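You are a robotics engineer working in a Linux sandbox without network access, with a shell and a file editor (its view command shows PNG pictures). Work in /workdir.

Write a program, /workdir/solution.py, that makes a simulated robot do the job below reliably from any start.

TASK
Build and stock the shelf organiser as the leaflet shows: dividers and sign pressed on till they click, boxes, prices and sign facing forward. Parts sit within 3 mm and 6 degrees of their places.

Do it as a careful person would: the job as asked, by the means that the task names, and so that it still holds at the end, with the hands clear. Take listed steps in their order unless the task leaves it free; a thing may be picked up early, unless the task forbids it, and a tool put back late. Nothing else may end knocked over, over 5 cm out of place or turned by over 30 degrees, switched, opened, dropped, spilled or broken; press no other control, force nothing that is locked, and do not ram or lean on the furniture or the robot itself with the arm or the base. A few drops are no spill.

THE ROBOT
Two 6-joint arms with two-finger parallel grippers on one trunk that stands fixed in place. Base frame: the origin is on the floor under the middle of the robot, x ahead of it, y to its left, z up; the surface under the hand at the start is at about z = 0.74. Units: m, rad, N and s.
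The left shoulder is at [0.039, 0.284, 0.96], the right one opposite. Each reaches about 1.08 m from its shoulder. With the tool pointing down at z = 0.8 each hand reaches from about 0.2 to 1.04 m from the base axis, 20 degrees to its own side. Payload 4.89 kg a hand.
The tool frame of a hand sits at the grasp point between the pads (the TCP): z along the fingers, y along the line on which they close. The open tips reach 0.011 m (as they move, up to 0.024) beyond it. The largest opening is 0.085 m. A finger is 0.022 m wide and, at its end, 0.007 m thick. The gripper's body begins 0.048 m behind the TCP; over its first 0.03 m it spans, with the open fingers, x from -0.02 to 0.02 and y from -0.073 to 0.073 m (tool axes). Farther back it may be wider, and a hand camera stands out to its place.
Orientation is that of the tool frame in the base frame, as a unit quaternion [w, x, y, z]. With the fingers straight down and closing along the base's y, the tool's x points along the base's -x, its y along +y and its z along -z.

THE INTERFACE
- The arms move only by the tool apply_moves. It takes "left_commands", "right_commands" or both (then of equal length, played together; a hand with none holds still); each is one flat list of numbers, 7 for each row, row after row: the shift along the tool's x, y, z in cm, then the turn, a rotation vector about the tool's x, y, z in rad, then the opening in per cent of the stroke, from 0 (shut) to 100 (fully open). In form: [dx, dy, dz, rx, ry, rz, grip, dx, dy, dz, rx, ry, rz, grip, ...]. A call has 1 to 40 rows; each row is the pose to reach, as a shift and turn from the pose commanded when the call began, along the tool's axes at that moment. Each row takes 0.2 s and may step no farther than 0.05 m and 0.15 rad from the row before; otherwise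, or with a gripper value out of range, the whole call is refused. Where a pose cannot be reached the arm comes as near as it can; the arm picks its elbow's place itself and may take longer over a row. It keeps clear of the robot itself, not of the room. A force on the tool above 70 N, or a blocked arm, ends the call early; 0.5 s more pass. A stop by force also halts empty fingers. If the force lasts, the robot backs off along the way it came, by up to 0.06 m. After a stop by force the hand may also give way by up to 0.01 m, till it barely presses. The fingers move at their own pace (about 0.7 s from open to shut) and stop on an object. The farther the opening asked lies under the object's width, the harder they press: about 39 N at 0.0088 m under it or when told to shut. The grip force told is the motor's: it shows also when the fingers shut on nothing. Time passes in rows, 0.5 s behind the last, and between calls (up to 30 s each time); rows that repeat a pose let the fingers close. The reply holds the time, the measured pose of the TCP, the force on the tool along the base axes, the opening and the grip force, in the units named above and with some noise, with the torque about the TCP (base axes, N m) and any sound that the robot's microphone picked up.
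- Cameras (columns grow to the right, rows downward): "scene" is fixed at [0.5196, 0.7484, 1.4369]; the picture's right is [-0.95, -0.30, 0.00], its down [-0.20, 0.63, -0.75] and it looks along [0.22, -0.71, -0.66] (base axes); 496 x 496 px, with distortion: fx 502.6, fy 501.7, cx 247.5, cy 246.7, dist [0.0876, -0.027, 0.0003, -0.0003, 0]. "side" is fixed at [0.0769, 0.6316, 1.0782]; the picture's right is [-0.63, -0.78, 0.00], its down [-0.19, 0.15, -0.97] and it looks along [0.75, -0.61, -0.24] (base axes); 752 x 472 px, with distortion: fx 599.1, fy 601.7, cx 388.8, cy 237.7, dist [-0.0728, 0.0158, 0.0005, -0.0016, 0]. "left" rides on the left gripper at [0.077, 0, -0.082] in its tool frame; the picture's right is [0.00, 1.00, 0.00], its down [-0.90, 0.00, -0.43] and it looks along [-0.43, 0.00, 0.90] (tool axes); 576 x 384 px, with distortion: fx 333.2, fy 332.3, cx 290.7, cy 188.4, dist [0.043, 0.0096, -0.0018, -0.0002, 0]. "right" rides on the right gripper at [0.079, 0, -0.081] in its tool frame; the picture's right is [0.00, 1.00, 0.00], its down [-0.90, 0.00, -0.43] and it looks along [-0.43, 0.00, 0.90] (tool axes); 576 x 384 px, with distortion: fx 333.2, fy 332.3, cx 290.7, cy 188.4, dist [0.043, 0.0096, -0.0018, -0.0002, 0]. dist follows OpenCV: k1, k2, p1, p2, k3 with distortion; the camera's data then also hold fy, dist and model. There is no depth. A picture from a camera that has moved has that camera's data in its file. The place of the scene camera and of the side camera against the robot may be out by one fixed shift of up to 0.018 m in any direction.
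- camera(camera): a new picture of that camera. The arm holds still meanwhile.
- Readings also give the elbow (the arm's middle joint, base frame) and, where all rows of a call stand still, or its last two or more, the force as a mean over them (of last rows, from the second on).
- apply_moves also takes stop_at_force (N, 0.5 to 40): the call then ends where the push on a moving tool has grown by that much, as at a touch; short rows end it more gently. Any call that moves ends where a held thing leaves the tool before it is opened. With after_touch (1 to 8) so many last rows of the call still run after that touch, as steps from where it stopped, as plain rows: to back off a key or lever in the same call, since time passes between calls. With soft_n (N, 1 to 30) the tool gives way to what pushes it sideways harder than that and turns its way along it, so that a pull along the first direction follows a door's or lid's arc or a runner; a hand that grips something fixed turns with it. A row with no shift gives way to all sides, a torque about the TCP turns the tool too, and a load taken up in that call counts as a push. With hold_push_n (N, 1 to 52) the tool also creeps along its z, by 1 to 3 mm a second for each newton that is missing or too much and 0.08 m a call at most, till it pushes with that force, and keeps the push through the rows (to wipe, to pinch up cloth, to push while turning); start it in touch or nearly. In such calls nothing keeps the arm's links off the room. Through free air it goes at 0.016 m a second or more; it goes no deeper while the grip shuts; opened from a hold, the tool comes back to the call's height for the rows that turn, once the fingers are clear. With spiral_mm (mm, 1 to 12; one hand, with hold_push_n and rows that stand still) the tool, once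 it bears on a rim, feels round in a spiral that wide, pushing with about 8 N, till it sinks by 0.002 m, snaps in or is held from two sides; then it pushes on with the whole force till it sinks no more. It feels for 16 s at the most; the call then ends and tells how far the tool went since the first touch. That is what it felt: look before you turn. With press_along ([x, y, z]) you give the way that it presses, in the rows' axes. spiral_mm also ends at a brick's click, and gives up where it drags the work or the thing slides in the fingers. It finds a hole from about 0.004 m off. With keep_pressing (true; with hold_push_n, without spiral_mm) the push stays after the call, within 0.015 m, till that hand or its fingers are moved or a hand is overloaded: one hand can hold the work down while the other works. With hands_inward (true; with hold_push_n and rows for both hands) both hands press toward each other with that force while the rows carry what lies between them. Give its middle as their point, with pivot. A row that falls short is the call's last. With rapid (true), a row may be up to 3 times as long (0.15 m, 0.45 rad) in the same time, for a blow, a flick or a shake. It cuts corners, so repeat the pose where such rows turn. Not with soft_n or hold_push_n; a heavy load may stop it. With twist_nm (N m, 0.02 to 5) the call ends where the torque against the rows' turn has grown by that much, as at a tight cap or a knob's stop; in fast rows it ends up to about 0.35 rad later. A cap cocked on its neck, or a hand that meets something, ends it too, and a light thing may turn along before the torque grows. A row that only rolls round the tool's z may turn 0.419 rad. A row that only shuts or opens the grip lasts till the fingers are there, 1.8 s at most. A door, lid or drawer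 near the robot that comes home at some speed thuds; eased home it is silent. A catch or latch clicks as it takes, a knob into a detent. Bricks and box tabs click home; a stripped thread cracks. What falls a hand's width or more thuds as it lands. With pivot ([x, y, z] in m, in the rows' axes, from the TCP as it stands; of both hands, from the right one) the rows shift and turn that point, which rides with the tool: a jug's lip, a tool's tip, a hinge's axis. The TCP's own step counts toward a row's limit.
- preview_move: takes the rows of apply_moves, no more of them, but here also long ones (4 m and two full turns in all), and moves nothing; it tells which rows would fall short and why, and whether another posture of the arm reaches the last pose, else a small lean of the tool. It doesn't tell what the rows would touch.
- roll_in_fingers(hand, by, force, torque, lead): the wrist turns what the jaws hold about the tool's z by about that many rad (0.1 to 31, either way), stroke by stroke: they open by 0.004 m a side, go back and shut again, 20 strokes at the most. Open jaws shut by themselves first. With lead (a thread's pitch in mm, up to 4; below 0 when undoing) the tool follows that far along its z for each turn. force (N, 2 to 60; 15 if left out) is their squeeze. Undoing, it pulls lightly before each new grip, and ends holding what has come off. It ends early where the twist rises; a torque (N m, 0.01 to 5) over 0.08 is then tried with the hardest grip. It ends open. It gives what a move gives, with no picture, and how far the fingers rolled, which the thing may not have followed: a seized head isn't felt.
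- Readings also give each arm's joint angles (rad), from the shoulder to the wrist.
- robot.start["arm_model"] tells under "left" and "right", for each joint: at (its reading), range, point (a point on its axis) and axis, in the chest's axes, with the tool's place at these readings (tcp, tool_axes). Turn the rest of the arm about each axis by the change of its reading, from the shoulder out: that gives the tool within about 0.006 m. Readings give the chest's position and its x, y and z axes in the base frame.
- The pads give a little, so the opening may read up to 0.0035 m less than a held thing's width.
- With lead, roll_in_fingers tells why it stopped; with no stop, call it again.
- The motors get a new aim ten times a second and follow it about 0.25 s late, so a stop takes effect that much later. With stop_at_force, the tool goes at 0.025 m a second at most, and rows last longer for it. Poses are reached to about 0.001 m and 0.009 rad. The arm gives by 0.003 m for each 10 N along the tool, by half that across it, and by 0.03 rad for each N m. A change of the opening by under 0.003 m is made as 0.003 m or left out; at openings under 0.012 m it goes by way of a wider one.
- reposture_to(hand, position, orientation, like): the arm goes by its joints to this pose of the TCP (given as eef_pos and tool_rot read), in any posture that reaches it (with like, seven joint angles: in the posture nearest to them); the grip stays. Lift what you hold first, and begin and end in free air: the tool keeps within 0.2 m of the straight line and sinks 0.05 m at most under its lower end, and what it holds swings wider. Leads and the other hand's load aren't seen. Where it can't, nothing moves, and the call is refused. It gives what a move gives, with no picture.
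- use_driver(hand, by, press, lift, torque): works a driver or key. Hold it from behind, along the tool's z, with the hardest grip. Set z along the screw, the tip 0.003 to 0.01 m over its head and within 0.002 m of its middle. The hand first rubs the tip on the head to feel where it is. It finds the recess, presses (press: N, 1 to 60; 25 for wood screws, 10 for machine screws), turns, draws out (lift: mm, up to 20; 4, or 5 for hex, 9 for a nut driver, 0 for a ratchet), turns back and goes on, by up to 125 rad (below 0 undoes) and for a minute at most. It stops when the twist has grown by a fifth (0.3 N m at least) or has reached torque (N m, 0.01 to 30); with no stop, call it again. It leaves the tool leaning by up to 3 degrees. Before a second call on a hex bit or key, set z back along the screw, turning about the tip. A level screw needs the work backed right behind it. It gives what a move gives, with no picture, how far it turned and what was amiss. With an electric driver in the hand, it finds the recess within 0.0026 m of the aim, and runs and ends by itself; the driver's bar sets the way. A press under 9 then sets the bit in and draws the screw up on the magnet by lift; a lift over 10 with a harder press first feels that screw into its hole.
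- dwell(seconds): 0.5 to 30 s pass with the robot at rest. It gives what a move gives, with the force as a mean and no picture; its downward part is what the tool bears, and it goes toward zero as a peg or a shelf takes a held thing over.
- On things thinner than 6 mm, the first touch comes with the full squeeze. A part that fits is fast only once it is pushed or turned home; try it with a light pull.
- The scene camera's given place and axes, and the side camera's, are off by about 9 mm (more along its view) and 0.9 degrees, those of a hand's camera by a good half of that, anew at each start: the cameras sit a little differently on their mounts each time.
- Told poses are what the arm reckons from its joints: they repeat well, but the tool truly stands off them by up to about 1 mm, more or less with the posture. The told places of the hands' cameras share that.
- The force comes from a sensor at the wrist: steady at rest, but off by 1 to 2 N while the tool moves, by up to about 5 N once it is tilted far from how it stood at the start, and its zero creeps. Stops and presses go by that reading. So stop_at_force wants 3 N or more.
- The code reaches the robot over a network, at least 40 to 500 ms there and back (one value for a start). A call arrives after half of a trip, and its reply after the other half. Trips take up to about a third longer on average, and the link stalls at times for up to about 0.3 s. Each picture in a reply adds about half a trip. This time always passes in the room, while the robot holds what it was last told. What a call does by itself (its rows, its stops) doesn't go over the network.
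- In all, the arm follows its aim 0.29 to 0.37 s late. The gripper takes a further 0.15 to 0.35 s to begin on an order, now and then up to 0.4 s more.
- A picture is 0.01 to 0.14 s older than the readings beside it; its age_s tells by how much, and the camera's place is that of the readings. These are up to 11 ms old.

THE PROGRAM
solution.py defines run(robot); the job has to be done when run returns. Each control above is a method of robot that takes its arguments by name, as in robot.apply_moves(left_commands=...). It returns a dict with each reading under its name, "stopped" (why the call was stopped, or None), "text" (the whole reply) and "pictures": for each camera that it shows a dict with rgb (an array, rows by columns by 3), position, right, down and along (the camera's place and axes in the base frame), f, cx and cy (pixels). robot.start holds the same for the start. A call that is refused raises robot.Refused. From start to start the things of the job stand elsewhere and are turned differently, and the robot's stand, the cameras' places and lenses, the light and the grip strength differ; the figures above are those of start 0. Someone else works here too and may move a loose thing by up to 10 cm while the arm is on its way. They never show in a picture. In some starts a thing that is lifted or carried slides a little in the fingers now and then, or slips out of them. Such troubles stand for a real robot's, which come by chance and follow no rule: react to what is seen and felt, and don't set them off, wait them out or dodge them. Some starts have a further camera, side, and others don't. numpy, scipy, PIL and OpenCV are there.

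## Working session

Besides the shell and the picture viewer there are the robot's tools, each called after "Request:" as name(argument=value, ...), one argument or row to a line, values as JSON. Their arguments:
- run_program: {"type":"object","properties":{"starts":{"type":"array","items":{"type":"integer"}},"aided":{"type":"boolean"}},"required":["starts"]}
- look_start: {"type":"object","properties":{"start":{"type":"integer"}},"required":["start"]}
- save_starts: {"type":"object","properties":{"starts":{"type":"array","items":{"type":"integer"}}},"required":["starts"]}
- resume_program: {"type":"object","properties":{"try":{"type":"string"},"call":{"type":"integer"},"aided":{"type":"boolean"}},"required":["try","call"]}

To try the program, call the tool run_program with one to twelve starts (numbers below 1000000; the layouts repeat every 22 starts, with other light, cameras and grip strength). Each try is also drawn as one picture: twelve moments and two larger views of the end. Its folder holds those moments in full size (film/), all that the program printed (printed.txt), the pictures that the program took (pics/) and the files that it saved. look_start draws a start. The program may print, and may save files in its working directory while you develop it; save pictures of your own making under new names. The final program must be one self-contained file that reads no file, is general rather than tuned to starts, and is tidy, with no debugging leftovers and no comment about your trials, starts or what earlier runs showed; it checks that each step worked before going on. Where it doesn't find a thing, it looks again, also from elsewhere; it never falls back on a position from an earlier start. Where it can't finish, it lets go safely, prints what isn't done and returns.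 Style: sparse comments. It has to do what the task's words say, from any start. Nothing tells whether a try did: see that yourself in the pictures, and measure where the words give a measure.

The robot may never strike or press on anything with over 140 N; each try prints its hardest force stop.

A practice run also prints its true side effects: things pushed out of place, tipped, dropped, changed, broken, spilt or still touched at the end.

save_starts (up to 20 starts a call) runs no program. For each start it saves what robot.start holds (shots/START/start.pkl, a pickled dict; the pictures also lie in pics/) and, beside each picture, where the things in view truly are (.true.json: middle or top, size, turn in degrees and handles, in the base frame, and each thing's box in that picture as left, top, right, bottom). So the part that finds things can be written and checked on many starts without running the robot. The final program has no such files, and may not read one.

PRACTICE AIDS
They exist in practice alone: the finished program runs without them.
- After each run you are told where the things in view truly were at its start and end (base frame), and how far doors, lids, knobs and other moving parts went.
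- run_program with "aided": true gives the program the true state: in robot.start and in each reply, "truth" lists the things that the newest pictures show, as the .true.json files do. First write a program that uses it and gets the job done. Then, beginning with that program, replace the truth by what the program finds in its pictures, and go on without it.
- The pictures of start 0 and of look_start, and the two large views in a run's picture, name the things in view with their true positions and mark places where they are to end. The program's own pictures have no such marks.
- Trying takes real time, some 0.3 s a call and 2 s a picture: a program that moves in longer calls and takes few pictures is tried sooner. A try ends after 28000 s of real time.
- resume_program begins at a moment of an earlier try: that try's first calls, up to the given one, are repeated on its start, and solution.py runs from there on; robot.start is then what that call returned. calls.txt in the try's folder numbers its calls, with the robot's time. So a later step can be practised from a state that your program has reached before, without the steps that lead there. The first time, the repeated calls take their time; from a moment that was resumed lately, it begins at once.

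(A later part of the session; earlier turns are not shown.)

```bash
cd /workdir && cat src/c_vision.py
```

```text
# ---------------------------------------------------------------- pictures

class View:
    """One picture of a hand camera, freed of distortion."""

    def __init__(self, arm, picture):
        self.arm, self.tool, self.gap = arm, arm.pose, arm.gap
        self.lens = np.array([[picture["f"], 0, picture["cx"]], [0, picture["fy"], picture["cy"]], [0, 0, 1]])
        axes = np.array([picture["right"], picture["down"], picture["along"]]).T
        self.told = frame(Rotation.from_matrix(axes).as_matrix(), picture["position"])
        height, width = picture["rgb"].shape[:2]
        u, v = cv2.initUndistortRectifyMap(self.lens, np.array(picture["dist"], float), None, self.lens,
                                           (width, height), cv2.CV_32FC1)
        self.inside = (u > 2) & (v > 2) & (u < width - 3) & (v < height - 3)
        self.image = cv2.GaussianBlur(cv2.remap(picture["rgb"].astype(np.float32), u, v, cv2.INTER_CUBIC,
                                                borderMode=cv2.BORDER_REPLICATE), (0, 0), 0.6)

    @property
    def camera(self):
        return self.told @ self.arm.mount

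    @property
    def matrix(self):
        return self.lens @ inv(self.camera)[:3]

    def project(self, points):
        matrix = self.matrix
        rays = points @ matrix[:, :3].T + matrix[:, 3]
        depth = np.maximum(rays[..., 2:], 0.005)
        return rays[..., :2] / depth, depth

    def chroma(self):
        red, green, blue = np.moveaxis(np.log(cv2.GaussianBlur(self.image, (0, 0), 0.7).clip(0) + 4), 2, 0)
        return red - green, (red + green) / 2 - blue, (red + green + blue) / 3

    @cached_property
    def colours(self):
        """The colour classes of each pixel, taken against the table's colour."""
        red, yellow, light = self.chroma()
        red, yellow = red - self.arm.tint[0], yellow - self.arm.tint[1]
        rosy = red - 0.42 * yellow
        tan = (abs(yellow) < 0.08) & (abs(rosy) < 0.05)
        light -= np.percentile(light[tan], 70) if tan.mean() > 0.03 else np.percentile(light, 90)
        plain = (yellow < -0.05) & (abs(rosy) < 0.1)
        classes = {TAN: tan & (light > -0.7), WOOD: (yellow > 0.11) & (yellow < 0.5) & (abs(rosy) < 0.1),
                   ORANGE: (yellow > 0.2) & (rosy < 0.15), PINK: (rosy > 0.11) & (red < 0.48) & (yellow < 0.15),
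                   RED: (red > 0.48) & (rosy > 0.3), TEAL: (red < -0.2) & (rosy < -0.13),
                   WHITE: plain & (light > -0.35), DARK: (light < -0.5) & (yellow < 0.11) & (abs(rosy) < 0.12)}
        return sum(mask * np.uint8(bit) for bit, mask in classes.items())

    def uncovered(self, solid):
        """The pixels that show neither the fingers nor the solid."""
        mask = self.inside.astype(np.uint8)
        blocks = Solid.join([solid, fingers(self.gap).grown(2 * MM).at(self.tool)])
        for outline, depth in zip(*self.project(blocks.corners())):
            if depth.max() > 0.02:
                cv2.fillConvexPoly(mask, cv2.convexHull(outline.clip(-2e4, 2e4).round().astype(np.int32)), 0)
        return mask

    def sees(self, points, solid):
        pixels, depth = self.project(points)
        seen = (depth[:, 0] > 0.02) & (pixels > 8).all(1) & (pixels < np.array(self.inside.shape[::-1]) - 9).all(1)
        seen[seen] = self.pick(self.inside, pixels[seen])
        if seen.any():
            blocks = Solid.join([solid.grown(-0.2 * MM), fingers(self.gap).grown(1.5 * MM).at(self.tool)])
            seen[seen] = ~blocks.hides(points[seen], self.camera[:3, 3])
        return seen

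    @staticmethod
    def pick(image, pixels):
        return image[tuple(pixels.round().astype(int).T[::-1])]

    def from_above(self, image, corner, cell, size, height):
        """The image as it falls on a level grid whose rows run along y."""
        plane = np.array([[cell, 0, corner[0]], [0, cell, corner[1]], [0, 0, height], [0, 0, 1]])
        matrix = self.matrix @ plane
        ahead = matrix[2, 0] * np.arange(size[0]) + matrix[2, 1] * np.arange(size[1])[:, None] + matrix[2, 2] > 0.03
        level = cv2.warpPerspective(image, matrix, tuple(size), flags=cv2.INTER_LINEAR | cv2.WARP_INVERSE_MAP)
        return level * ahead[..., None]

    def over(self, table):
        """The pixels whose rays end on the table."""
        cell = 4 * MM
        size = (2 * table.half[0, :2] / cell).astype(int) - 2
        corner = table.centre[0] - table.axes[0] @ np.r_[(size - 1) * cell / 2, -table.half[0, 2]]
        plane = np.r_[np.c_[table.axes[0, :, :2] * cell, corner], [Z]]
        return cv2.warpPerspective(np.ones(size[::-1], np.uint8), self.matrix @ plane, self.inside.shape[::-1],
                                   flags=cv2.INTER_NEAREST)


def table_tint(views):
    """The table's chroma: the commonest one that is not grey and lies at the table's height."""
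    samples = []
    for view in views:
        level = view.from_above(np.dstack(view.chroma()), (0.65, -0.5), 0.005, (80, 200), TABLE).reshape(-1, 3)
        samples.append(level[level[:, 2] > np.median(view.chroma()[2]), :2])
    samples = np.concatenate(samples)
    tint = np.median(samples, 0)
    for _ in range(5):
        tint = samples[norm(samples - tint, axis=1) < 0.05].mean(0)
    return tint


# ---------------------------------------------------------------- fitting parts to edges

class Outline:
    """The edge points of a part that a view shows; pull is their shift in pixels per metre."""

    def __init__(self, part, view, solid):
        shape, points = part.shape, apply(part.pose, part.shape.edges)
        sight = apply(inv(part.pose), view.camera[:3, 3]) - shape.edges
        seen = (sight * shape.rims + shape.ways).prod(1) <= 0
        seen[seen] = view.sees(points[seen], solid)
        pixels, depth = view.project(points[seen])
        matrix = view.matrix[:, :3]
        slope = (matrix[:2] - pixels[..., None] * matrix[2]) / depth[..., None]
        along = (slope @ (shape.ways[seen] @ part.pose[:3, :3].T)[..., None])[..., 0]
        length = norm(along, axis=1)
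        keep = length * depth[:, 0] > 60
        self.view, self.points, self.pixels = view, points[seen][keep], pixels[keep]
        self.along = along[keep] / length[keep, None]
        self.normal = self.along[:, ::-1] * (-1, 1)
        self.pull = (self.normal[:, None] @ slope[keep])[:, 0]

    def __len__(self):
        return len(self.points)

    def jacobian(self, pivot):
        return np.c_[self.pull @ pivot[:3, :3], np.cross(self.points - pivot[:3, 3], self.pull) @ pivot[:3, :3]]

    def contrast(self, offsets):
        """The strength of the colour step at all but the outermost offsets along the normals."""
        grid = (self.pixels[:, None, None] + offsets[..., None, None] * self.normal[:, None, None]
                + np.array([-1.5, 0, 1.5])[:, None] * self.along[:, None, None]).astype(np.float32)
        profile = cv2.remap(self.view.image, grid.reshape(len(self), -1, 2), None, cv2.INTER_LINEAR,
                            borderMode=cv2.BORDER_REPLICATE).reshape(len(self), -1, 3, 3).mean(2)
        return norm(profile[:, 2:] - profile[:, :-2], axis=2) * 140 / (profile.mean((1, 2))[:, None] + 40)

    def nearest(self, width):
        """The offset to the likeliest edge within the width, and its weight."""
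        offsets = np.arange(-width - 1, width + 1.01, 0.5)
        strength = self.contrast(offsets[None])
        peak = (strength[:, 1:-1] >= strength[:, :-2]) & (strength[:, 1:-1] > strength[:, 2:])
        merit = peak * np.sqrt(strength[:, 1:-1]) * np.exp(-(offsets[2:-2] / width) ** 2)
        best, rows = merit.argmax(1), np.arange(len(self))
        left, middle, right = (strength[rows, best + k] for k in range(3))
        offset = offsets[best + 2] + 0.25 * (left - right) / np.minimum(left - 2 * middle + right, -1e-6)
        return offset, peak.any(1) * np.clip((middle - 3) / 8, 0, 1)


def outlines(group, views, others):
    others = Solid.join([others, solid_of(group)])
    return [outline for outline in (Outline(part, view, others) for part in group for view in views) if len(outline)]


def twist(vector):
    return frame(turn(vector[3:]), vector[:3])


def robust_step(jacobian, offset, weight, width, spread, drift):
    step = np.zeros(len(spread))
    stiffness = 1 / np.maximum(spread, 1e-7) ** 2
    for scale in (1, 0.5, 0.3, 0.2, 0.2, 0.2):
        weighted = jacobian.T * weight / (1 + ((offset - jacobian @ step) / (scale * width)) ** 2)
        step = np.linalg.solve(weighted @ jacobian + np.diag(stiffness), weighted @ offset - stiffness * drift)
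    return step


def sweep(found, pivot, reach):
    """The twist within reach that lays the outlines on the most edges."""
    wide = np.argsort(-reach * np.r_[1, 1, 1, [0.04] * 3])[:3]
    twists = np.zeros((13 ** 3, 6))
    twists[:, wide] = np.array(list(itertools.product(np.linspace(-1, 1, 13), repeat=3))) * reach[wide]
    score = np.zeros(len(twists))
    for outline in found:
        jacobian = outline.jacobian(pivot)
        spacing = np.maximum(abs(jacobian) @ reach / 20, 0.7)
        strength = outline.contrast(np.arange(-21, 22) * spacing[:, None])
        merit = (strength / (strength + 15))[::2]
        index = np.rint((jacobian / spacing[:, None])[::2] @ twists.T).astype(int) + 20
        score += np.take_along_axis(merit, index.clip(0, 40), 1).sum(0)
    return twists[score.argmax()]


def sliding(mm, degrees):
    return np.array([mm * MM, mm * MM, 0, 0, 0, rad(degrees)])


def fit(part, views, others, reach, pivot=None, riders=()):
    """Moves the part and its riders onto the edges in the views, by a twist about the pivot within about reach."""
    pivot = shift(part.middle) if pivot is None else pivot
    group = [part, *riders]
    starts, total = [member.pose for member in group], np.zeros(6)
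    for stage in ("wide", "narrow", 3, 2, 1.5):
        found = outlines(group, views, others)
        if not found:
            return
        moved = shift(pivot[:3, :3] @ total[:3]) @ pivot
        if stage in ("wide", "narrow"):
            total += sweep(found, moved, reach if stage == "wide" else reach / 4)
        else:
            offset, weight = np.concatenate([outline.nearest(stage) for outline in found], 1)
            jacobian = np.concatenate([outline.jacobian(moved) for outline in found])
            total += robust_step(jacobian, offset, weight, stage, reach / 2, total)
        for member, start in zip(group, starts):
            member.pose = pivot @ twist(total) @ inv(pivot) @ start


def vagueness(group, view, others, pivot):
    """How far, for each pixel of error, a level shift at the pivot stays open in this view."""
    knowledge = np.eye(4) / np.array([0.01, 0.01, 0.002, 0.05]) ** 2
    for outline in outlines(group, [view], others):
        jacobian = outline.jacobian(pivot)[:, [0, 1, 2, 5]]
        offset, weight = outline.nearest(2)
        knowledge = knowledge + jacobian.T * weight * (abs(offset) < 1) @ jacobian
    return np.sqrt(np.linalg.inv(knowledge).diagonal()[:2].sum())


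def support(part, views, others, riders=()):
    """The share of the part's visible edges that the views show where they should be."""
    found = outlines([part, *riders], views, others)
    if not found:
        return 0.0
    offset, weight = np.concatenate([outline.nearest(2) for outline in found], 1)
    return (np.minimum(2 * weight, 1) * (abs(offset) < 1)).sum() / (len(offset) + 10)


def tally(part, points, colour, views, others):
    """How many of the part's points show the colour, and how many show at all."""
    points, solid = apply(part.pose, points), Solid.join([others, part.solid])
    hits = count = 0
    for view in views:
        seen = points[view.sees(points, solid)]
        if len(seen):
            pixels = view.project(seen)[0]
            first = np.unique((pixels / 2).round(), axis=0, return_index=True)[1]
            hits += np.count_nonzero(view.pick(view.colours, pixels[first]) & colour)
            count += len(first)
    return hits, count


def hue(part, views, others):
    hits, count = tally(part, part.shape.skin, part.colour, views, others)
    return hits / (count + 3)


def likeness(part, views, others):
    return support(part, views, others) * min(1, hue(part, views, others) / 0.4)


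def marking(part, views, others):
    """Above zero where the marks show, below zero where they should and do not."""
    total = 0
    for points, normal, colour in part.shape.marks:
        sights = [apply(inv(part.pose), view.camera[:3, 3]) - points.mean(0) for view in views]
        square = [view for view, sight in zip(views, sights) if sight @ normal > 0.25 * norm(sight)]
        hits, count = tally(part, points, colour or part.colour, square, others)
        total += (hits if colour else count - hits) - 0.4 * count
    return total


def turned(part, degrees, axis=Z):
    return part.at(shift(part.middle) @ spin(axis, degrees) @ shift(-part.middle) @ part.pose)


def facing(part, views, others):
    """Turns the part's front the way that its marks say; tells how clearly they do."""
    other = turned(part, 180)
    lead = marking(part, views, others) - marking(other, views, others)
    if lead < 0:
        part.pose = other.pose
    return abs(lead)


def calibrate(arm, base, views):
    """Finds how the hand's camera sits on its mount, together with the base's pose."""
    nothing = Solid.of([])
    spread = np.r_[[0.01] * 3, [0.01] * 3, sliding(20, 5)]
    for width in (24, 20, 16, 12, 8, 6, 4, 3, 2, 2):
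        found, pivot = outlines([base], views, nothing), shift(base.middle)
        offset, weight = np.concatenate([outline.nearest(width) for outline in found], 1)
        jacobian = np.concatenate([np.c_[-o.jacobian(o.view.camera), o.jacobian(pivot)] for o in found])
        step = robust_step(jacobian, offset, weight, width, spread, 0)
        arm.mount = arm.mount @ twist(step[:6])
        base.pose = pivot @ twist(step[6:]) @ inv(pivot) @ base.pose
    return support(base, views, nothing)


# ---------------------------------------------------------------- finding parts

SURE, PLAUSIBLE = 0.78, 0.55


def evidence(views, colour, masks, corner, cell, size, heights):
    """For each height, the share of the views that see the colour at each cell."""
    total = np.zeros((len(heights), size[1], size[0], 2), np.float32)
    for view, mask in zip(views, masks):
        image = np.dstack([(view.colours & colour > 0) * mask, mask]).astype(np.float32)
        for level, height in zip(total, heights):
            level += view.from_above(image, corner, cell, size, height)
    return total[..., 0] / (total[..., 1] + 0.3)


def proposals(part, rest, views, masks, area, count):
    """Resting poses where the part's colour fills its shape and not the space round it."""
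    shape = part.shape
    if shape in FOOTPRINTS and rest is shape.rests[0]:
        return [pose @ rest for pose in proposals(Part(FOOTPRINTS[shape], part.colour), UPRIGHT, views, masks, area, count)]
    cell = float(np.clip(shape.radius / 18, 3 * MM, 8 * MM))
    corner = np.array(area[0]) - shape.radius
    size = ((np.array(area[1]) + shape.radius - corner) / cell).astype(int)
    top = np.ptp(apply(rest, shape.vertices)[:, 2])
    heights = TABLE + np.r_[np.array([0.1, 0.4, 0.7, 0.97]) * top, top + 3 * cell]
    levels = evidence(views, part.colour, masks, corner, cell, size, heights) ** 2
    span = int(shape.radius / cell) + 5
    steps = np.arange(-span, span + 1) * cell
    points = np.stack(np.meshgrid(heights, steps, steps, indexing="ij")[::-1], -1)
    best, yaws = np.full(size[::-1], -1.0), np.zeros(size[::-1])
    headings = {SIGN: (-180, 180), FOOTPRINTS[LEAFLET]: (-120, -59)}.get(shape, (-180, 0))
    for yaw in rad(np.arange(*headings, 6)):
        gaps = shape.solid.at(shape.resting(rest, 0, 0, yaw)).distance(points.reshape(-1, 3)).min(0)
        body, halo = gaps < cell / 2, (gaps > 1.5 * cell) & (gaps < 4 * cell)
        kernels = (body / body.sum() - halo / halo.sum()).reshape(points.shape[:3]).astype(np.float32)
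        score = sum(cv2.filter2D(level, -1, kernel, borderType=cv2.BORDER_CONSTANT)
                    for level, kernel in zip(levels, kernels))
        yaws[score > best] = yaw
        best = np.maximum(best, score)
    poses, rim = [], int(shape.radius / cell)
    best[:rim], best[-rim:], best[:, :rim], best[:, -rim:] = -1, -1, -1, -1
    for _ in range(count):
        row, column = np.unravel_index(best.argmax(), best.shape)
        if best[row, column] < 0.08:
            break
        poses.append(shape.resting(rest, *(corner + cell * np.array([column, row])), yaws[row, column]))
        cv2.circle(best, (int(column), int(row)), int(0.4 * shape.radius / cell) + 1, -1, -1)
    return poses


def best_views(part, views, others, count=6):
    def merit(view):
        return sum(map(len, outlines([part], [view], others))) / norm(view.camera[:3, 3] - part.middle)
    return sorted(views, key=merit)[-count:]


def variants(part):
    """The poses that colour alone does not tell apart."""
    if part.shape is LEAFLET:
        return [part.at(part.pose @ shift(0.04 * k, 0, 0)) for k in (0, 1, -1, 2, -2, 3, -3)]
    turns = {BOX: (0, 90, 15, -15, 30, -30, 45, -45, 60, -60, 75, -75), DIVIDER: (0, 180, 10, -10, 170, 190),
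             CLIP: (0, 15, -15)}
    return [turned(part, degrees) for degrees in turns.get(part.shape, (0,))]


def search(part, views, others, table, area, rests, wanted=1):
    """Up to so many parts like this one fitted within the area, with their scores, the best first."""
    masks = [view.uncovered(others.grown(1.5 * MM)) for view in views]
    if part.colour & (WHITE | DARK):
        masks = [mask * view.over(table) for mask, view in zip(masks, views)]
    reach = sliding(max(8, 0.1 * part.shape.radius / MM), 7)
    found = []
    for rest in rests:
        for pose in proposals(part, rest, views, masks, area, wanted + (7 if part.shape is LEAFLET else 2)):
            if sum(score > SURE for score, _ in found) >= wanted:
                break
            near = best_views(part.at(pose), views, others)
            for guess in variants(part.at(pose)):
                fit(guess, near, others, reach)
                score = likeness(guess, near, others)
                rivals = [entry for entry in found if entry[1].solid.distance(guess.middle[None]).min() < 0.02]
                if all(score > entry[0] for entry in rivals):
                    found = [entry for entry in found if entry not in rivals] + [(score, guess)]
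                if score > SURE or score < 0.1:
                    break
    return sorted(found, key=lambda entry: -entry[0])[:wanted]


def find_table(views):
    corner, cell = np.array([0.3, -1.2]), 0.006
    masks = [view.uncovered(Solid.of([])) for view in views]
    level = evidence(views, TAN, masks, corner, cell, (250, 400), [TABLE])[0]
    tan = cv2.morphologyEx((level > 0.4).astype(np.uint8), cv2.MORPH_OPEN, np.ones((3, 3)))
    patches = [patch for patch in cv2.findContours(tan, cv2.RETR_EXTERNAL, cv2.CHAIN_APPROX_SIMPLE)[0]
               if cv2.contourArea(patch) * cell ** 2 > 0.01]
    if not patches:
        raise Trouble("the table is not in sight")
    centre, size, angle = cv2.minAreaRect(np.concatenate(patches))
    return Solid(np.r_[corner + cell * np.array(centre), TABLE - 0.02][None], spin(Z, angle)[None, :3, :3],
                 np.r_[cell * np.array(size) / 2, 0.02][None])
```

```bash
cd /workdir && cat src/d_plan.py
```

```text
# ---------------------------------------------------------------- clearance

def gaps(moving, poses, fixed, reach=0.02):
    """For each pose of the moving solid, its least gap to the fixed one, up to the reach."""
    centres = moving.centre @ poses[:, :3, :3].transpose(0, 2, 1) + poses[:, None, :3, 3]
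    distances = fixed.distance(centres.reshape(-1, 3)).reshape((-1,) + centres.shape[:2])
    block, pose, piece = np.nonzero(distances < norm(moving.half, axis=1) + reach)
    a, b = poses[pose, :3, :3] @ moving.axes[piece], fixed.axes[block]
    rows_a, rows_b = a.transpose(0, 2, 1), b.transpose(0, 2, 1)
    axes = np.concatenate([rows_a, rows_b, np.cross(rows_a[:, :, None], rows_b[:, None]).reshape(-1, 9, 3)], 1)
    free = (abs(axes @ (centres[pose, piece] - fixed.centre[block])[..., None])
            - abs(axes @ a) @ moving.half[piece, :, None] - abs(axes @ b) @ fixed.half[block, :, None])[..., 0]
    length = norm(axes, axis=2)
    least = np.full(len(poses), reach)
    np.minimum.at(least, pose, np.where(length > 1e-3, free / np.maximum(length, 1e-3), -1).max(1))
    return least


def hand(gap):
    return Solid.join([fingers(gap), HAND_BODY])


def limbs(side, joints):
    """Points along the forearm and the wrist."""
    poses, centres = forward_kinematics(side, joints)
    elbow, wrist, bend, flange = np.moveaxis(centres, -2, 0)
    return np.stack([(2 * elbow + wrist) / 3, (elbow + 2 * wrist) / 3, wrist, (wrist + bend) / 2, bend, flange,
                     flange + 0.06 * poses[..., :3, 2]], -2)


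LIMB_RADIUS = np.array([0.055, 0.055, 0.065, 0.06, 0.062, 0.062, 0.055])


def body(side, tool, gap):
    """The hand and the lower arm as blocks."""
    points = limbs(side, inverse_kinematics(side, tool)[0])
    cubes = Solid(points, np.tile(np.eye(3), (len(points), 1, 1)), LIMB_RADIUS[:, None] * np.full(3, 0.85))
    return Solid.join([hand(gap).at(tool), cubes])


def room(side, joints, moving, fixed):
    """For each posture, the least gap between the fixed solid and the arm with what it moves."""
    points = limbs(side, joints)
    arm = fixed.distance(points.reshape(-1, 3)).min(0).reshape(points.shape[:2]) - LIMB_RADIUS
    walls = 0.85 - abs(points[..., 1])
    return np.minimum(gaps(moving, forward_kinematics(side, joints)[0], fixed), np.minimum(arm, walls).min(1))


def route(side, start, goal, moving, fixed):
    """Joint waypoints between two postures that keep clear, as low as that allows; or None."""
    ends = forward_kinematics(side, np.array([start, goal]))[0]
    snug = np.minimum(room(side, np.array([start, goal]), moving, fixed), 12 * MM) - 1.5 * MM

    def clear(waypoints):
        joints = np.concatenate([np.linspace(a, b, 3 + int(abs((b - a) * [80, 80, 50, 35, 35, 15]).max()))
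                                 for a, b in zip(waypoints, waypoints[1:])])
        poses = forward_kinematics(side, joints)[0]
        away = norm(poses[:, None, :3, 3] - ends[:, :3, 3], axis=2)
        wanted = np.minimum((snug + 0.2 * away).min(1), 18 * MM)
        return all((room(side, joints[k::4], moving, fixed) >= wanted[k::4]).all() for k in (2, 0, 1, 3) if k < len(joints))

    def raised(joints, height):
        poses = forward_kinematics(side, joints)[0]
        above, stretch = inverse_kinematics(side, shift(0, 0, height) @ poses)
        return above if reachable(above, stretch) else joints - height / 0.8 * np.eye(6)[1]

    heights = sorted(itertools.product((0, 0.03, 0.07, 0.12, 0.18, 0.26), repeat=2), key=sum)
    for first, second in heights:
        waypoints = [start] + [raised(start, first)] * (first > 0) + [raised(goal, second)] * (second > 0) + [goal]
        if clear(waypoints):
            return waypoints
    chance = np.random.default_rng(0)
    for _ in range(60):
        first, second = (raised(end, chance.uniform(0.05, 0.25)) + chance.normal(size=6) * [0.06, 0, 0, 0.1, 0.1, 0.2]
                         for end in (start, goal))
        middle = raised((first + second) / 2, chance.uniform(0, 0.15))
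        if clear([start, first, middle, second, goal]):
            return [start, first, middle, second, goal]
    return None


# ---------------------------------------------------------------- grasps

Grasp = namedtuple("Grasp", "pose width opening back cost fitting")
LEANS = (0, 15, -15, 30, -30, 45, -45, 60, -60)


def pinches(shape, axis, up, floor, width, leans=LEANS, cost=0.0, fitting=0, spare=16):
    """Grasps that close along the axis and come from about the way up, with their tips at the floor point.

    Those that lean by less than the fitting angle may set the part in its place.
    """
    width, opening = width * MM, min(STROKE, (width + spare) * MM)
    for lean, sign in itertools.product(leans, (1, -1)):
        way = -turn(axis * rad(lean)) @ up
        pad = np.array(floor) * MM + up * (11 * abs(np.sin(rad(lean))) + 10 * np.cos(rad(lean))) * MM
        pose = frame(np.array([np.cross(sign * axis, way), sign * axis, way]).T, pad + way * (10 * MM - fingertip(width)))
        back = next((d for d in (0.06, 0.07, 0.08) if gaps(fingers(opening).grown(np.array([0, 0.01, 0])),
                                                           pose[None] @ shift(0, 0, -d), shape.solid)[0] > 0.018), 0.09)
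        grasp = Grasp(pose, width, opening, back, cost + (lean / 50) ** 2, abs(lean) < fitting)
        if (gaps(hand(opening), approach(pose, grasp), shape.solid).min() > 1.5 * MM
                and gaps(HAND_BODY, pose[None], shape.solid)[0] > 6 * MM
                and gaps(fingers(width + MM), pose[None], shape.solid)[0] > 0):
            yield grasp


def approach(tool, grasp):
    return np.array([tool @ shift(0, 0, -f * grasp.back) for f in np.linspace(0, 1, 5)])


def stop_grasps(shape):
    top = shape.size[2] / MM
    yield from pinches(shape, Y, Z, (0, 0, top - 27), 5, fitting=50)
    yield from pinches(shape, X, Y, (0, -0.7, top - 20), 74, (0, 15, 30, 45), cost=2, fitting=90)


def divider_grasps(shape):
    yield from pinches(shape, Y, Z, (0, 0, 17), 4, fitting=50)
    for end in (-56.1, 56.1):
        yield from pinches(shape, X, Z, (end, 0, 22), 14.2, (0,), cost=1)
        for face in (1, -1):
            yield from pinches(shape, X, face * Y, (end, face * 3.5, 34), 14.2, cost=0.5)
    for face in (1, -1):
        yield from pinches(shape, Z, face * Y, (0, -face * 6, 23), 46, cost=0.5)
    yield from pinches(shape, Y, -Z, (0, 0, 20), 20, cost=1)


def clip_grasps(shape):
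    yield from pinches(shape, Y, Z, (0, 0, 14), 14, fitting=65)
    yield from pinches(shape, X, Z, (0, 0, 14), 52, cost=0.7, fitting=65)
    for up in (Y, -Y):
        yield from pinches(shape, X, up, (0, -4 * up[1], 22), 52, cost=1)
        yield from pinches(shape, Z, up, (0, -4 * up[1], 18), 36, cost=1)
    yield from pinches(shape, X, -Z, (0, 0, 22), 52, cost=1)


def box_grasps(shape):
    for axis, width, across in ((X, 54, Y), (Y, 44, X)):
        yield from pinches(shape, axis, Z, (0, 0, 88), width, LEANS[:7], fitting=50, spare=20)
        yield from pinches(shape, axis, Z, (0, 0, 96), width, LEANS[3:7], cost=0.3, fitting=50, spare=16)
        for sign in (1, -1):
            rim = sign * np.cross(axis, Z) * (shape.size @ across / 2 / MM - 10)
            for height in (86, 98):
                yield from pinches(shape, axis, Z, rim + height * Z, width, (sign * 55, sign * 65), cost=0.5, spare=20)
        yield from pinches(shape, axis, -Z, (0, 0, 32), width, (45, -45), cost=1, spare=20)
        for up in (across, -across):
            yield from pinches(shape, axis, up, (*(-10 * up[:2]), 60), width, (0, 30, -30, 55, -55), cost=1, spare=20)


def sign_grasps(shape):
    yield from pinches(shape, Y, Z, (0, 0, 148), 4, fitting=65)
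    for side in (-1, 1):
        yield from pinches(shape, Y, Z, (60 * side, 0, 148), 4, cost=1.5)
        for face in (1, -1):
            yield from pinches(shape, X, face * Y, (85.2 * side, -face * 11, 95), 13.5, (0, 20, -20, 35, -35, 50, -50), cost=2)


def stud_grasps(shape):
    for x, y in itertools.product(DIVIDER_X, (-50, 14)):
        yield from pinches(shape, X, Z, (x, y, DECK + 1.6), 7, (0, 15, -15), spare=14)
        yield from pinches(shape, Y, Z, (x, y, DECK + 1.6), 14, (0, 15, -15), spare=14)


GRASPS = {shape: list(grasps(shape)) for shape, grasps in (
    (DIVIDER, divider_grasps), (BACK_STOP, stop_grasps), (FRONT_STOP, stop_grasps), (CLIP, clip_grasps),
    (BOX, box_grasps), (SIGN, sign_grasps), (BASE, stud_grasps))}


# ---------------------------------------------------------------- planning transfers

SIDES = ("left", "right")
Station = namedtuple("Station", "pose rise")
Leg = namedtuple("Leg", "side grasp station")
HOP = 15 * MM * Z


def strain(side, tools):
    """The cost of working at these tool poses; infinite where the arm cannot."""
    joints, stretch = inverse_kinematics(side, tools)
    cost = (np.maximum(stretch - 0.76, 0) / 0.04) ** 2 + 1.5 * (1 + tools[..., 2, 2]) + 0.05 * joints[..., 5] ** 2
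    return np.where(reachable(joints, stretch, 0.804), cost, np.inf)


def station_costs(side, grasps, stations):
    """The strain of each grasp at each station."""
    poses, rises = (np.array(field) for field in zip(*stations))
    tools = poses @ np.array([grasp.pose for grasp in grasps])[:, None]
    lifted, backed = tools.copy(), tools.copy()
    lifted[..., :3, 3] += rises
    backed[..., :3, 3] -= tools[..., :3, 2] * np.array([grasp.back for grasp in grasps])[:, None, None]
    costs = np.max([strain(side, poses) for poses in (tools, lifted, backed)], 0)
    return np.where(tools[..., 2, 2] < -0.3, costs, np.inf)


def leeway(side, grasp, station, fixed):
    """The least gap that the arm leaves while it takes or leaves a part there."""
    tool = station.pose @ grasp.pose
    lift = np.array([shift(f * station.rise) @ tool for f in (0, 0.5, 1)])
    return min(room(side, inverse_kinematics(side, poses)[0], hand(gap), fixed).min()
               for poses, gap in ((approach(tool, grasp), grasp.opening), (lift, grasp.width)))


def plan(shape, start, spots, goals, fixed, fitting, shunned=()):
    """The cheapest legs from the start to one of the goals, with new grasps at spots on the way; or None."""
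    grasps, stations = GRASPS[shape], [start, *spots, *goals]
    costs = np.array([station_costs(side, grasps, stations) for side in SIDES])
    costs += np.array([grasp.cost for grasp in grasps])[:, None] / 2 + 1.5
    costs[:, :, 1:] += np.array([norm(station.pose[:3, 3] - start.pose[:3, 3]) for station in stations[1:]])
    if fitting:
        costs[:, [not grasp.fitting for grasp in grasps], -len(goals):] = np.inf
    for side, grasp in shunned:
        costs[SIDES.index(side), [other is grasp for other in grasps], 0] += 4
    checked = set()
    while True:
        values = [np.r_[np.full(len(stations) - len(goals), np.inf), np.zeros(len(goals))]]
        for _ in range(4):
            onward = (costs + values[-1]).min(2, keepdims=True)
            values.append(np.minimum(values[-1], (costs + onward).min((0, 1))))
        if np.isinf(values[-1][0]):
            return None
        legs, uses, here = [], [], 0
        for value in values[-2::-1]:
            if here >= len(stations) - len(goals):
                break
            total = costs[:, :, here, None] + costs + value
            arm, grasp, there = np.unravel_index(total.argmin(), total.shape)
            legs.append(Leg(SIDES[arm], grasps[grasp], stations[there]))
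            uses += [(arm, grasp, here), (arm, grasp, there)]
            here = there
        fresh = set(uses) - checked
        if not fresh:
            return legs
        for arm, grasp, station in fresh:
            gap = leeway(SIDES[arm], grasps[grasp], stations[station], fixed)
            costs[arm, grasp, station] += np.inf if gap < 2 * MM else max(0, 1 - gap / (10 * MM))
        checked |= fresh


def free_spots(part, table, fixed, count=24):
    """Stations on the bare table, well spread, with the part upright or as it rests now."""
    shape = part.shape
    points = np.array([(x, y, 0) for x in np.arange(0.5, 0.94, 0.025) for y in np.arange(-0.65, 0.66, 0.025)])
    points = points[(abs(table.local(points)[0]) < table.half[0] - 0.03)[:, :2].all(1)]
    rests = [UPRIGHT] + [rest for rest in shape.rests[1:] if rest[2, :3] @ part.pose[2, :3] > 0.9 or part.pose[2, 2] < -0.9]
    poses = np.tile([shape.resting(rest, 0, 0, yaw) for rest in rests for yaw in rad(np.arange(0, 360, 30))],
                    (len(points), 1, 1, 1))
    poses[..., :3, 3] += points[:, None]
    free = np.array([gaps(shape.hull, column, fixed, 0.05) for column in poses.swapaxes(0, 1)]).T
    corners = shape.hull.corners()[0] @ poses[..., :3, :3].swapaxes(-1, -2) + poses[..., None, :3, 3]
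    inside = table.half[0, :2] - abs(table.local(corners.reshape(-1, 3))[0, :, :2]).reshape(*free.shape, -1, 2)
    usable = (free > 0.016) & (inside.min((2, 3)) > 0.005)
    merit, spots = (free * usable).mean(1), []
    for _ in range(count):
        best = merit.argmax()
        if merit[best] <= 0:
            break
        spots += [Station(pose, HOP) for pose in poses[best, usable[best]]]
        merit[norm(points - points[best], axis=1) < 0.07] = 0
    return spots
```

```bash
cd /workdir && cat src/e_scene.py
```

```text
# ---------------------------------------------------------------- the table and what is on it

SURVEY = ((0.62, 0.6), (0.82, 0.6), (0.82, 0.35), (0.62, 0.35), (0.62, 0.1), (0.8, 0.1))
PARKED = shift(0.55, 0.6, 1.1) @ DOWN
KIT = [(LEAFLET, WHITE | DARK | ORANGE | PINK | TEAL, 1), (SIGN, DARK | RED, 1), (RACK, WOOD, 1),
       *((BOX, colour, 2) for colour in LANES), (DIVIDER, WHITE, 4), *((CLIP, colour, 1) for colour in LANES)]
STOPS = (BACK_STOP, FRONT_STOP)
VANTAGES = np.array([[looking_at((0, 0, 0), azimuth, elevation, distance, roll) for roll in (0, 90, -90, 180)]
                     for azimuth in range(0, 360, 30) for elevation in (35, 50, 65, 80) for distance in (0.22, 0.3, 0.4)])


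class Scene:
    def __init__(self, robot):
        self.robot = robot
        self.arms = {side: Arm(robot, side) for side in SIDES}
        self.table = Solid.of([(450, 1500, -900, 900, 700, TABLE / MM)])
        self.base = Part(BASE, DARK)
        self.parts = [self.base]

    def all(self, *shapes):
        return [part for part in self.parts if part.shape in shapes]

    def others(self, *parts):
        return solid_of(part for part in self.parts if part.pose is not None and part not in parts)

    def obstacles(self, *parts):
        return Solid.join([self.others(*parts), self.table])

    def partner(self, arm):
        return next(other for other in self.arms.values() if other is not arm)

    def travel(self, arm, tool):
        """Parks the other hand and takes this one to the pose."""
        idle = self.partner(arm)
        parked = mirrored(idle.side, PARKED)
        if apart(idle.aim, parked)[0] > 0.01:
            try:
                self.move(idle, parked)
            except Blocked:
                self.move(arm, mirrored(arm.side, PARKED))
                self.move(idle, parked)
        self.move(arm, tool)

    def move(self, arm, tool, reserved=Solid.of([])):
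        """Takes the hand to the pose, round everything that is known."""
        joints, stretch = inverse_kinematics(arm.side, tool)
        other = self.partner(arm)
        moving = Solid.join([hand(arm.gap)] + ([arm.held.shape.solid.at(arm.hold)] if arm.held else []))
        fixed = Solid.join([self.obstacles(arm.held), body(other.side, other.pose, other.gap).grown(0.02), reserved])
        waypoints = reachable(joints, stretch) and route(arm.side, arm.joints, joints, moving, fixed)
        if not waypoints:
            raise Blocked(f"the {arm.side} hand has no free way")
        if arm.follow(waypoints):
            raise Trouble(f"the {arm.side} hand was stopped on its way")

    def park(self):
        self.travel(self.arms["left"], PARKED)

    def snap(self, arm):
        return View(arm, self.robot.camera(camera=arm.side)["pictures"][arm.side])

    def views_from(self, arm, tools):
        views = []
        for tool in tools:
            if reachable(*inverse_kinematics(arm.side, tool)):
                self.travel(arm, tool)
                views.append(self.snap(arm))
        return views

    def overview(self, offset=(0, 0)):
        return [view for arm in self.arms.values() for view in self.views_from(
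            arm, [mirrored(arm.side, shift(x + offset[0], y + offset[1], 1.08) @ DOWN) for x, y in SURVEY])]

    def look(self, target, merit, earlier=(), busy=None, reserved=Solid.of([])):
        """A picture of the target from the best place that a hand can get to, away from the earlier ones.

        A busy arm stays where it is, and the reserved space is left to it. None if there is no such place.
        """
        arms = [arm for arm in self.arms.values() if arm is not busy]
        tools = shift(target) @ VANTAGES
        eyes = (tools[:, 0] @ CAMERA)[:, :3, 3]
        merits = np.array([merit(eye) for eye in eyes])
        for view in earlier:
            merits *= np.clip(norm(eyes - view.camera[:3, 3], axis=1) / 0.25, 0, 1)
        scores = np.array([merits[:, None] / (8 + strain(arm.side, tools)) for arm in arms])
        fixed = Solid.join([self.obstacles(), reserved])
        for index in np.argsort(-scores, axis=None)[:np.count_nonzero(scores > 0)]:
            which, *vantage = np.unravel_index(index, scores.shape)
            arm, tool = arms[which], tools[tuple(vantage)]
            if room(arm.side, inverse_kinematics(arm.side, tool[None])[0], hand(STROKE), fixed)[0] > 0.019:
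                try:
                    self.move(arm, tool, reserved) if busy else self.travel(arm, tool)
                except Blocked:
                    continue
                if arm.gap < 0.06 and not arm.held:
                    arm.grip(STROKE)
                return self.snap(arm)
        return None

    def survey(self):
        """Finds the table and every part, and calibrates the cameras on the base."""
        views = self.overview()
        for arm in self.arms.values():
            arm.tint = table_tint([view for view in views if view.arm is arm])
        self.table = find_table(views)
        found = search(self.base, views, self.others(), self.table, self.area(0.08), [UPRIGHT])
        if not found:
            raise Trouble("the base is not in sight")
        self.base.pose = found[0][1].pose
        facing(self.base, views, self.others(self.base))
        for arm in self.arms.values():
            way = self.base.middle - mirrored(arm.side, shift(SHOULDER))[:3, 3]
            heading = np.degrees(np.arctan2(way[1], way[0]))
            views += self.views_from(arm, [looking_at(self.base.middle, heading + azimuth, 55, 0.42, roll) for azimuth, roll
                                           in ((-35, -70), (0, -100), (0, 0), (0, 100), (35, 70))])
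            if calibrate(arm, self.base, [view for view in views if view.arm is arm]) < PLAUSIBLE:
                raise Trouble("the base does not show as it should")
        self.table = find_table(views)
        doubtful = []
        for shape, colour, count in KIT:
            parts = [Part(shape, colour) for _ in range(count)]
            found = search(parts[0], views, self.others(), self.table, self.area(0.12 if shape is LEAFLET else 0),
                           shape.rests[:2 if shape is DIVIDER else 1], count)
            for part, (score, guess) in itertools.zip_longest(parts, found, fillvalue=(0, None)):
                part.pose = guess.pose if score > 0.3 else None
                if score < 0.65 and shape not in (LEAFLET, RACK) or part.pose is None:
                    doubtful.append(part)
            self.parts += parts
            if shape is RACK and parts[0].pose is not None:
                self.fill_rack(parts[0], views)
        for part in self.parts[1:]:
            if part in doubtful:
                self.find(part)
            elif part.shape not in STOPS + (RACK,):
                fit(part, best_views(part, views, self.others(part)), self.others(part), sliding(3, 3))
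                self.face(part, views)

    def area(self, margin=0.0):
        corners = self.table.corners()[0, :, :2]
        return corners.min(0) + margin, corners.max(0) - margin

    def fill_rack(self, rack, views):
        """Puts the grey stops on the side of the rack that shows more grey."""
        def greyness(pose):
            return sum(hue(Part(BACK_STOP, DARK, pose @ slot), views, self.others()) for slot in SLOTS[:3])
        rack.pose = max(rack.pose, rack.pose @ spin(Z, 180), key=greyness)
        stops = [Part(BACK_STOP if k < 3 else FRONT_STOP, DARK, rack.pose @ slot) for k, slot in enumerate(SLOTS)]
        fit(rack, best_views(rack, views, self.others(rack)), self.others(rack), sliding(3, 2), riders=stops)
        self.parts += stops

    def face(self, part, views):
        """Makes sure which way the part's front looks."""
        if not part.shape.marks:
            return
        points, normal, _ = part.shape.marks[0]
        others, closer = self.others(part), []

        def merit(eye):
            sights = [(apply(pose, points), pose[:3, :3] @ normal) for pose in (part.pose, turned(part, 180).pose)]
            return max((1 - others.hides(mark, eye).mean()) * ((eye - mark[0]) @ out / norm(eye - mark[0]) - 0.25)
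                       / norm(eye - mark[0]) for mark, out in sights)

        while facing(part, views + closer, others) < 15 and len(closer) < 3:
            view = self.look(part.middle, merit, closer)
            if view is None:
                break
            closer.append(view)
            fit(part, closer, others, sliding(3, 3))

    def find(self, part):
        """Looks for a part round where it was last, then all over the table."""
        last, part.pose, views = part.pose, None, []
        others, rests = self.others(), part.shape.rests
        stages = [None, None, (0, 0), (-0.07, -0.1)] if last is not None else [(-0.07, -0.1), (0.04, 0.08)]
        for offset in stages:
            if offset is None:
                target = np.r_[apply(last, part.shape.centre)[:2], TABLE + 0.02]
                for _ in range(2):
                    views += filter(None, [self.look(target, lambda eye: (eye[2] - TABLE) ** 2, views)])
                area = (target[:2] - 0.2, target[:2] + 0.2)
            else:
                views, area = self.overview(offset), self.area()
            found = search(part, views, others, self.table, area, rests)
            if found and found[0][0] > PLAUSIBLE + 0.07:
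                part.pose = found[0][1].pose
                self.face(part, views)
                return
        raise Trouble(f"the {part} is not to be found")

    def mounted(self):
        return [part for part in self.parts if part.place is not None]

    def sight_base(self, view, near, hands=Solid.of([])):
        """The base's pose by this picture, if it shows it well enough near the point; else None."""
        rigid = [part for part in self.mounted() if part.shape is DIVIDER]
        others = Solid.join([self.others(self.base, *rigid), hands])
        base, *riders = [part.at(part.pose) for part in [self.base, *rigid]]
        fit(base, [view], others, np.array([6 * MM, 6 * MM, 1.5 * MM, 0, 0, rad(1.5)]), shift(near), riders)
        agreement, doubt = support(base, [view], others, riders), vagueness([base, *riders], view, others, shift(near))
        note("base", base, view, self.base.pose, None, agreement, doubt / MM, (base.pose @ inv(self.base.pose) @ shift(near))[:3, 3] / MM - near / MM)
        return base.pose if agreement > 0.6 and doubt < 0.5 * MM else None

    def set_base(self, pose):
        self.base.pose = pose
        for part in self.mounted():
            part.pose = pose @ part.place
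```

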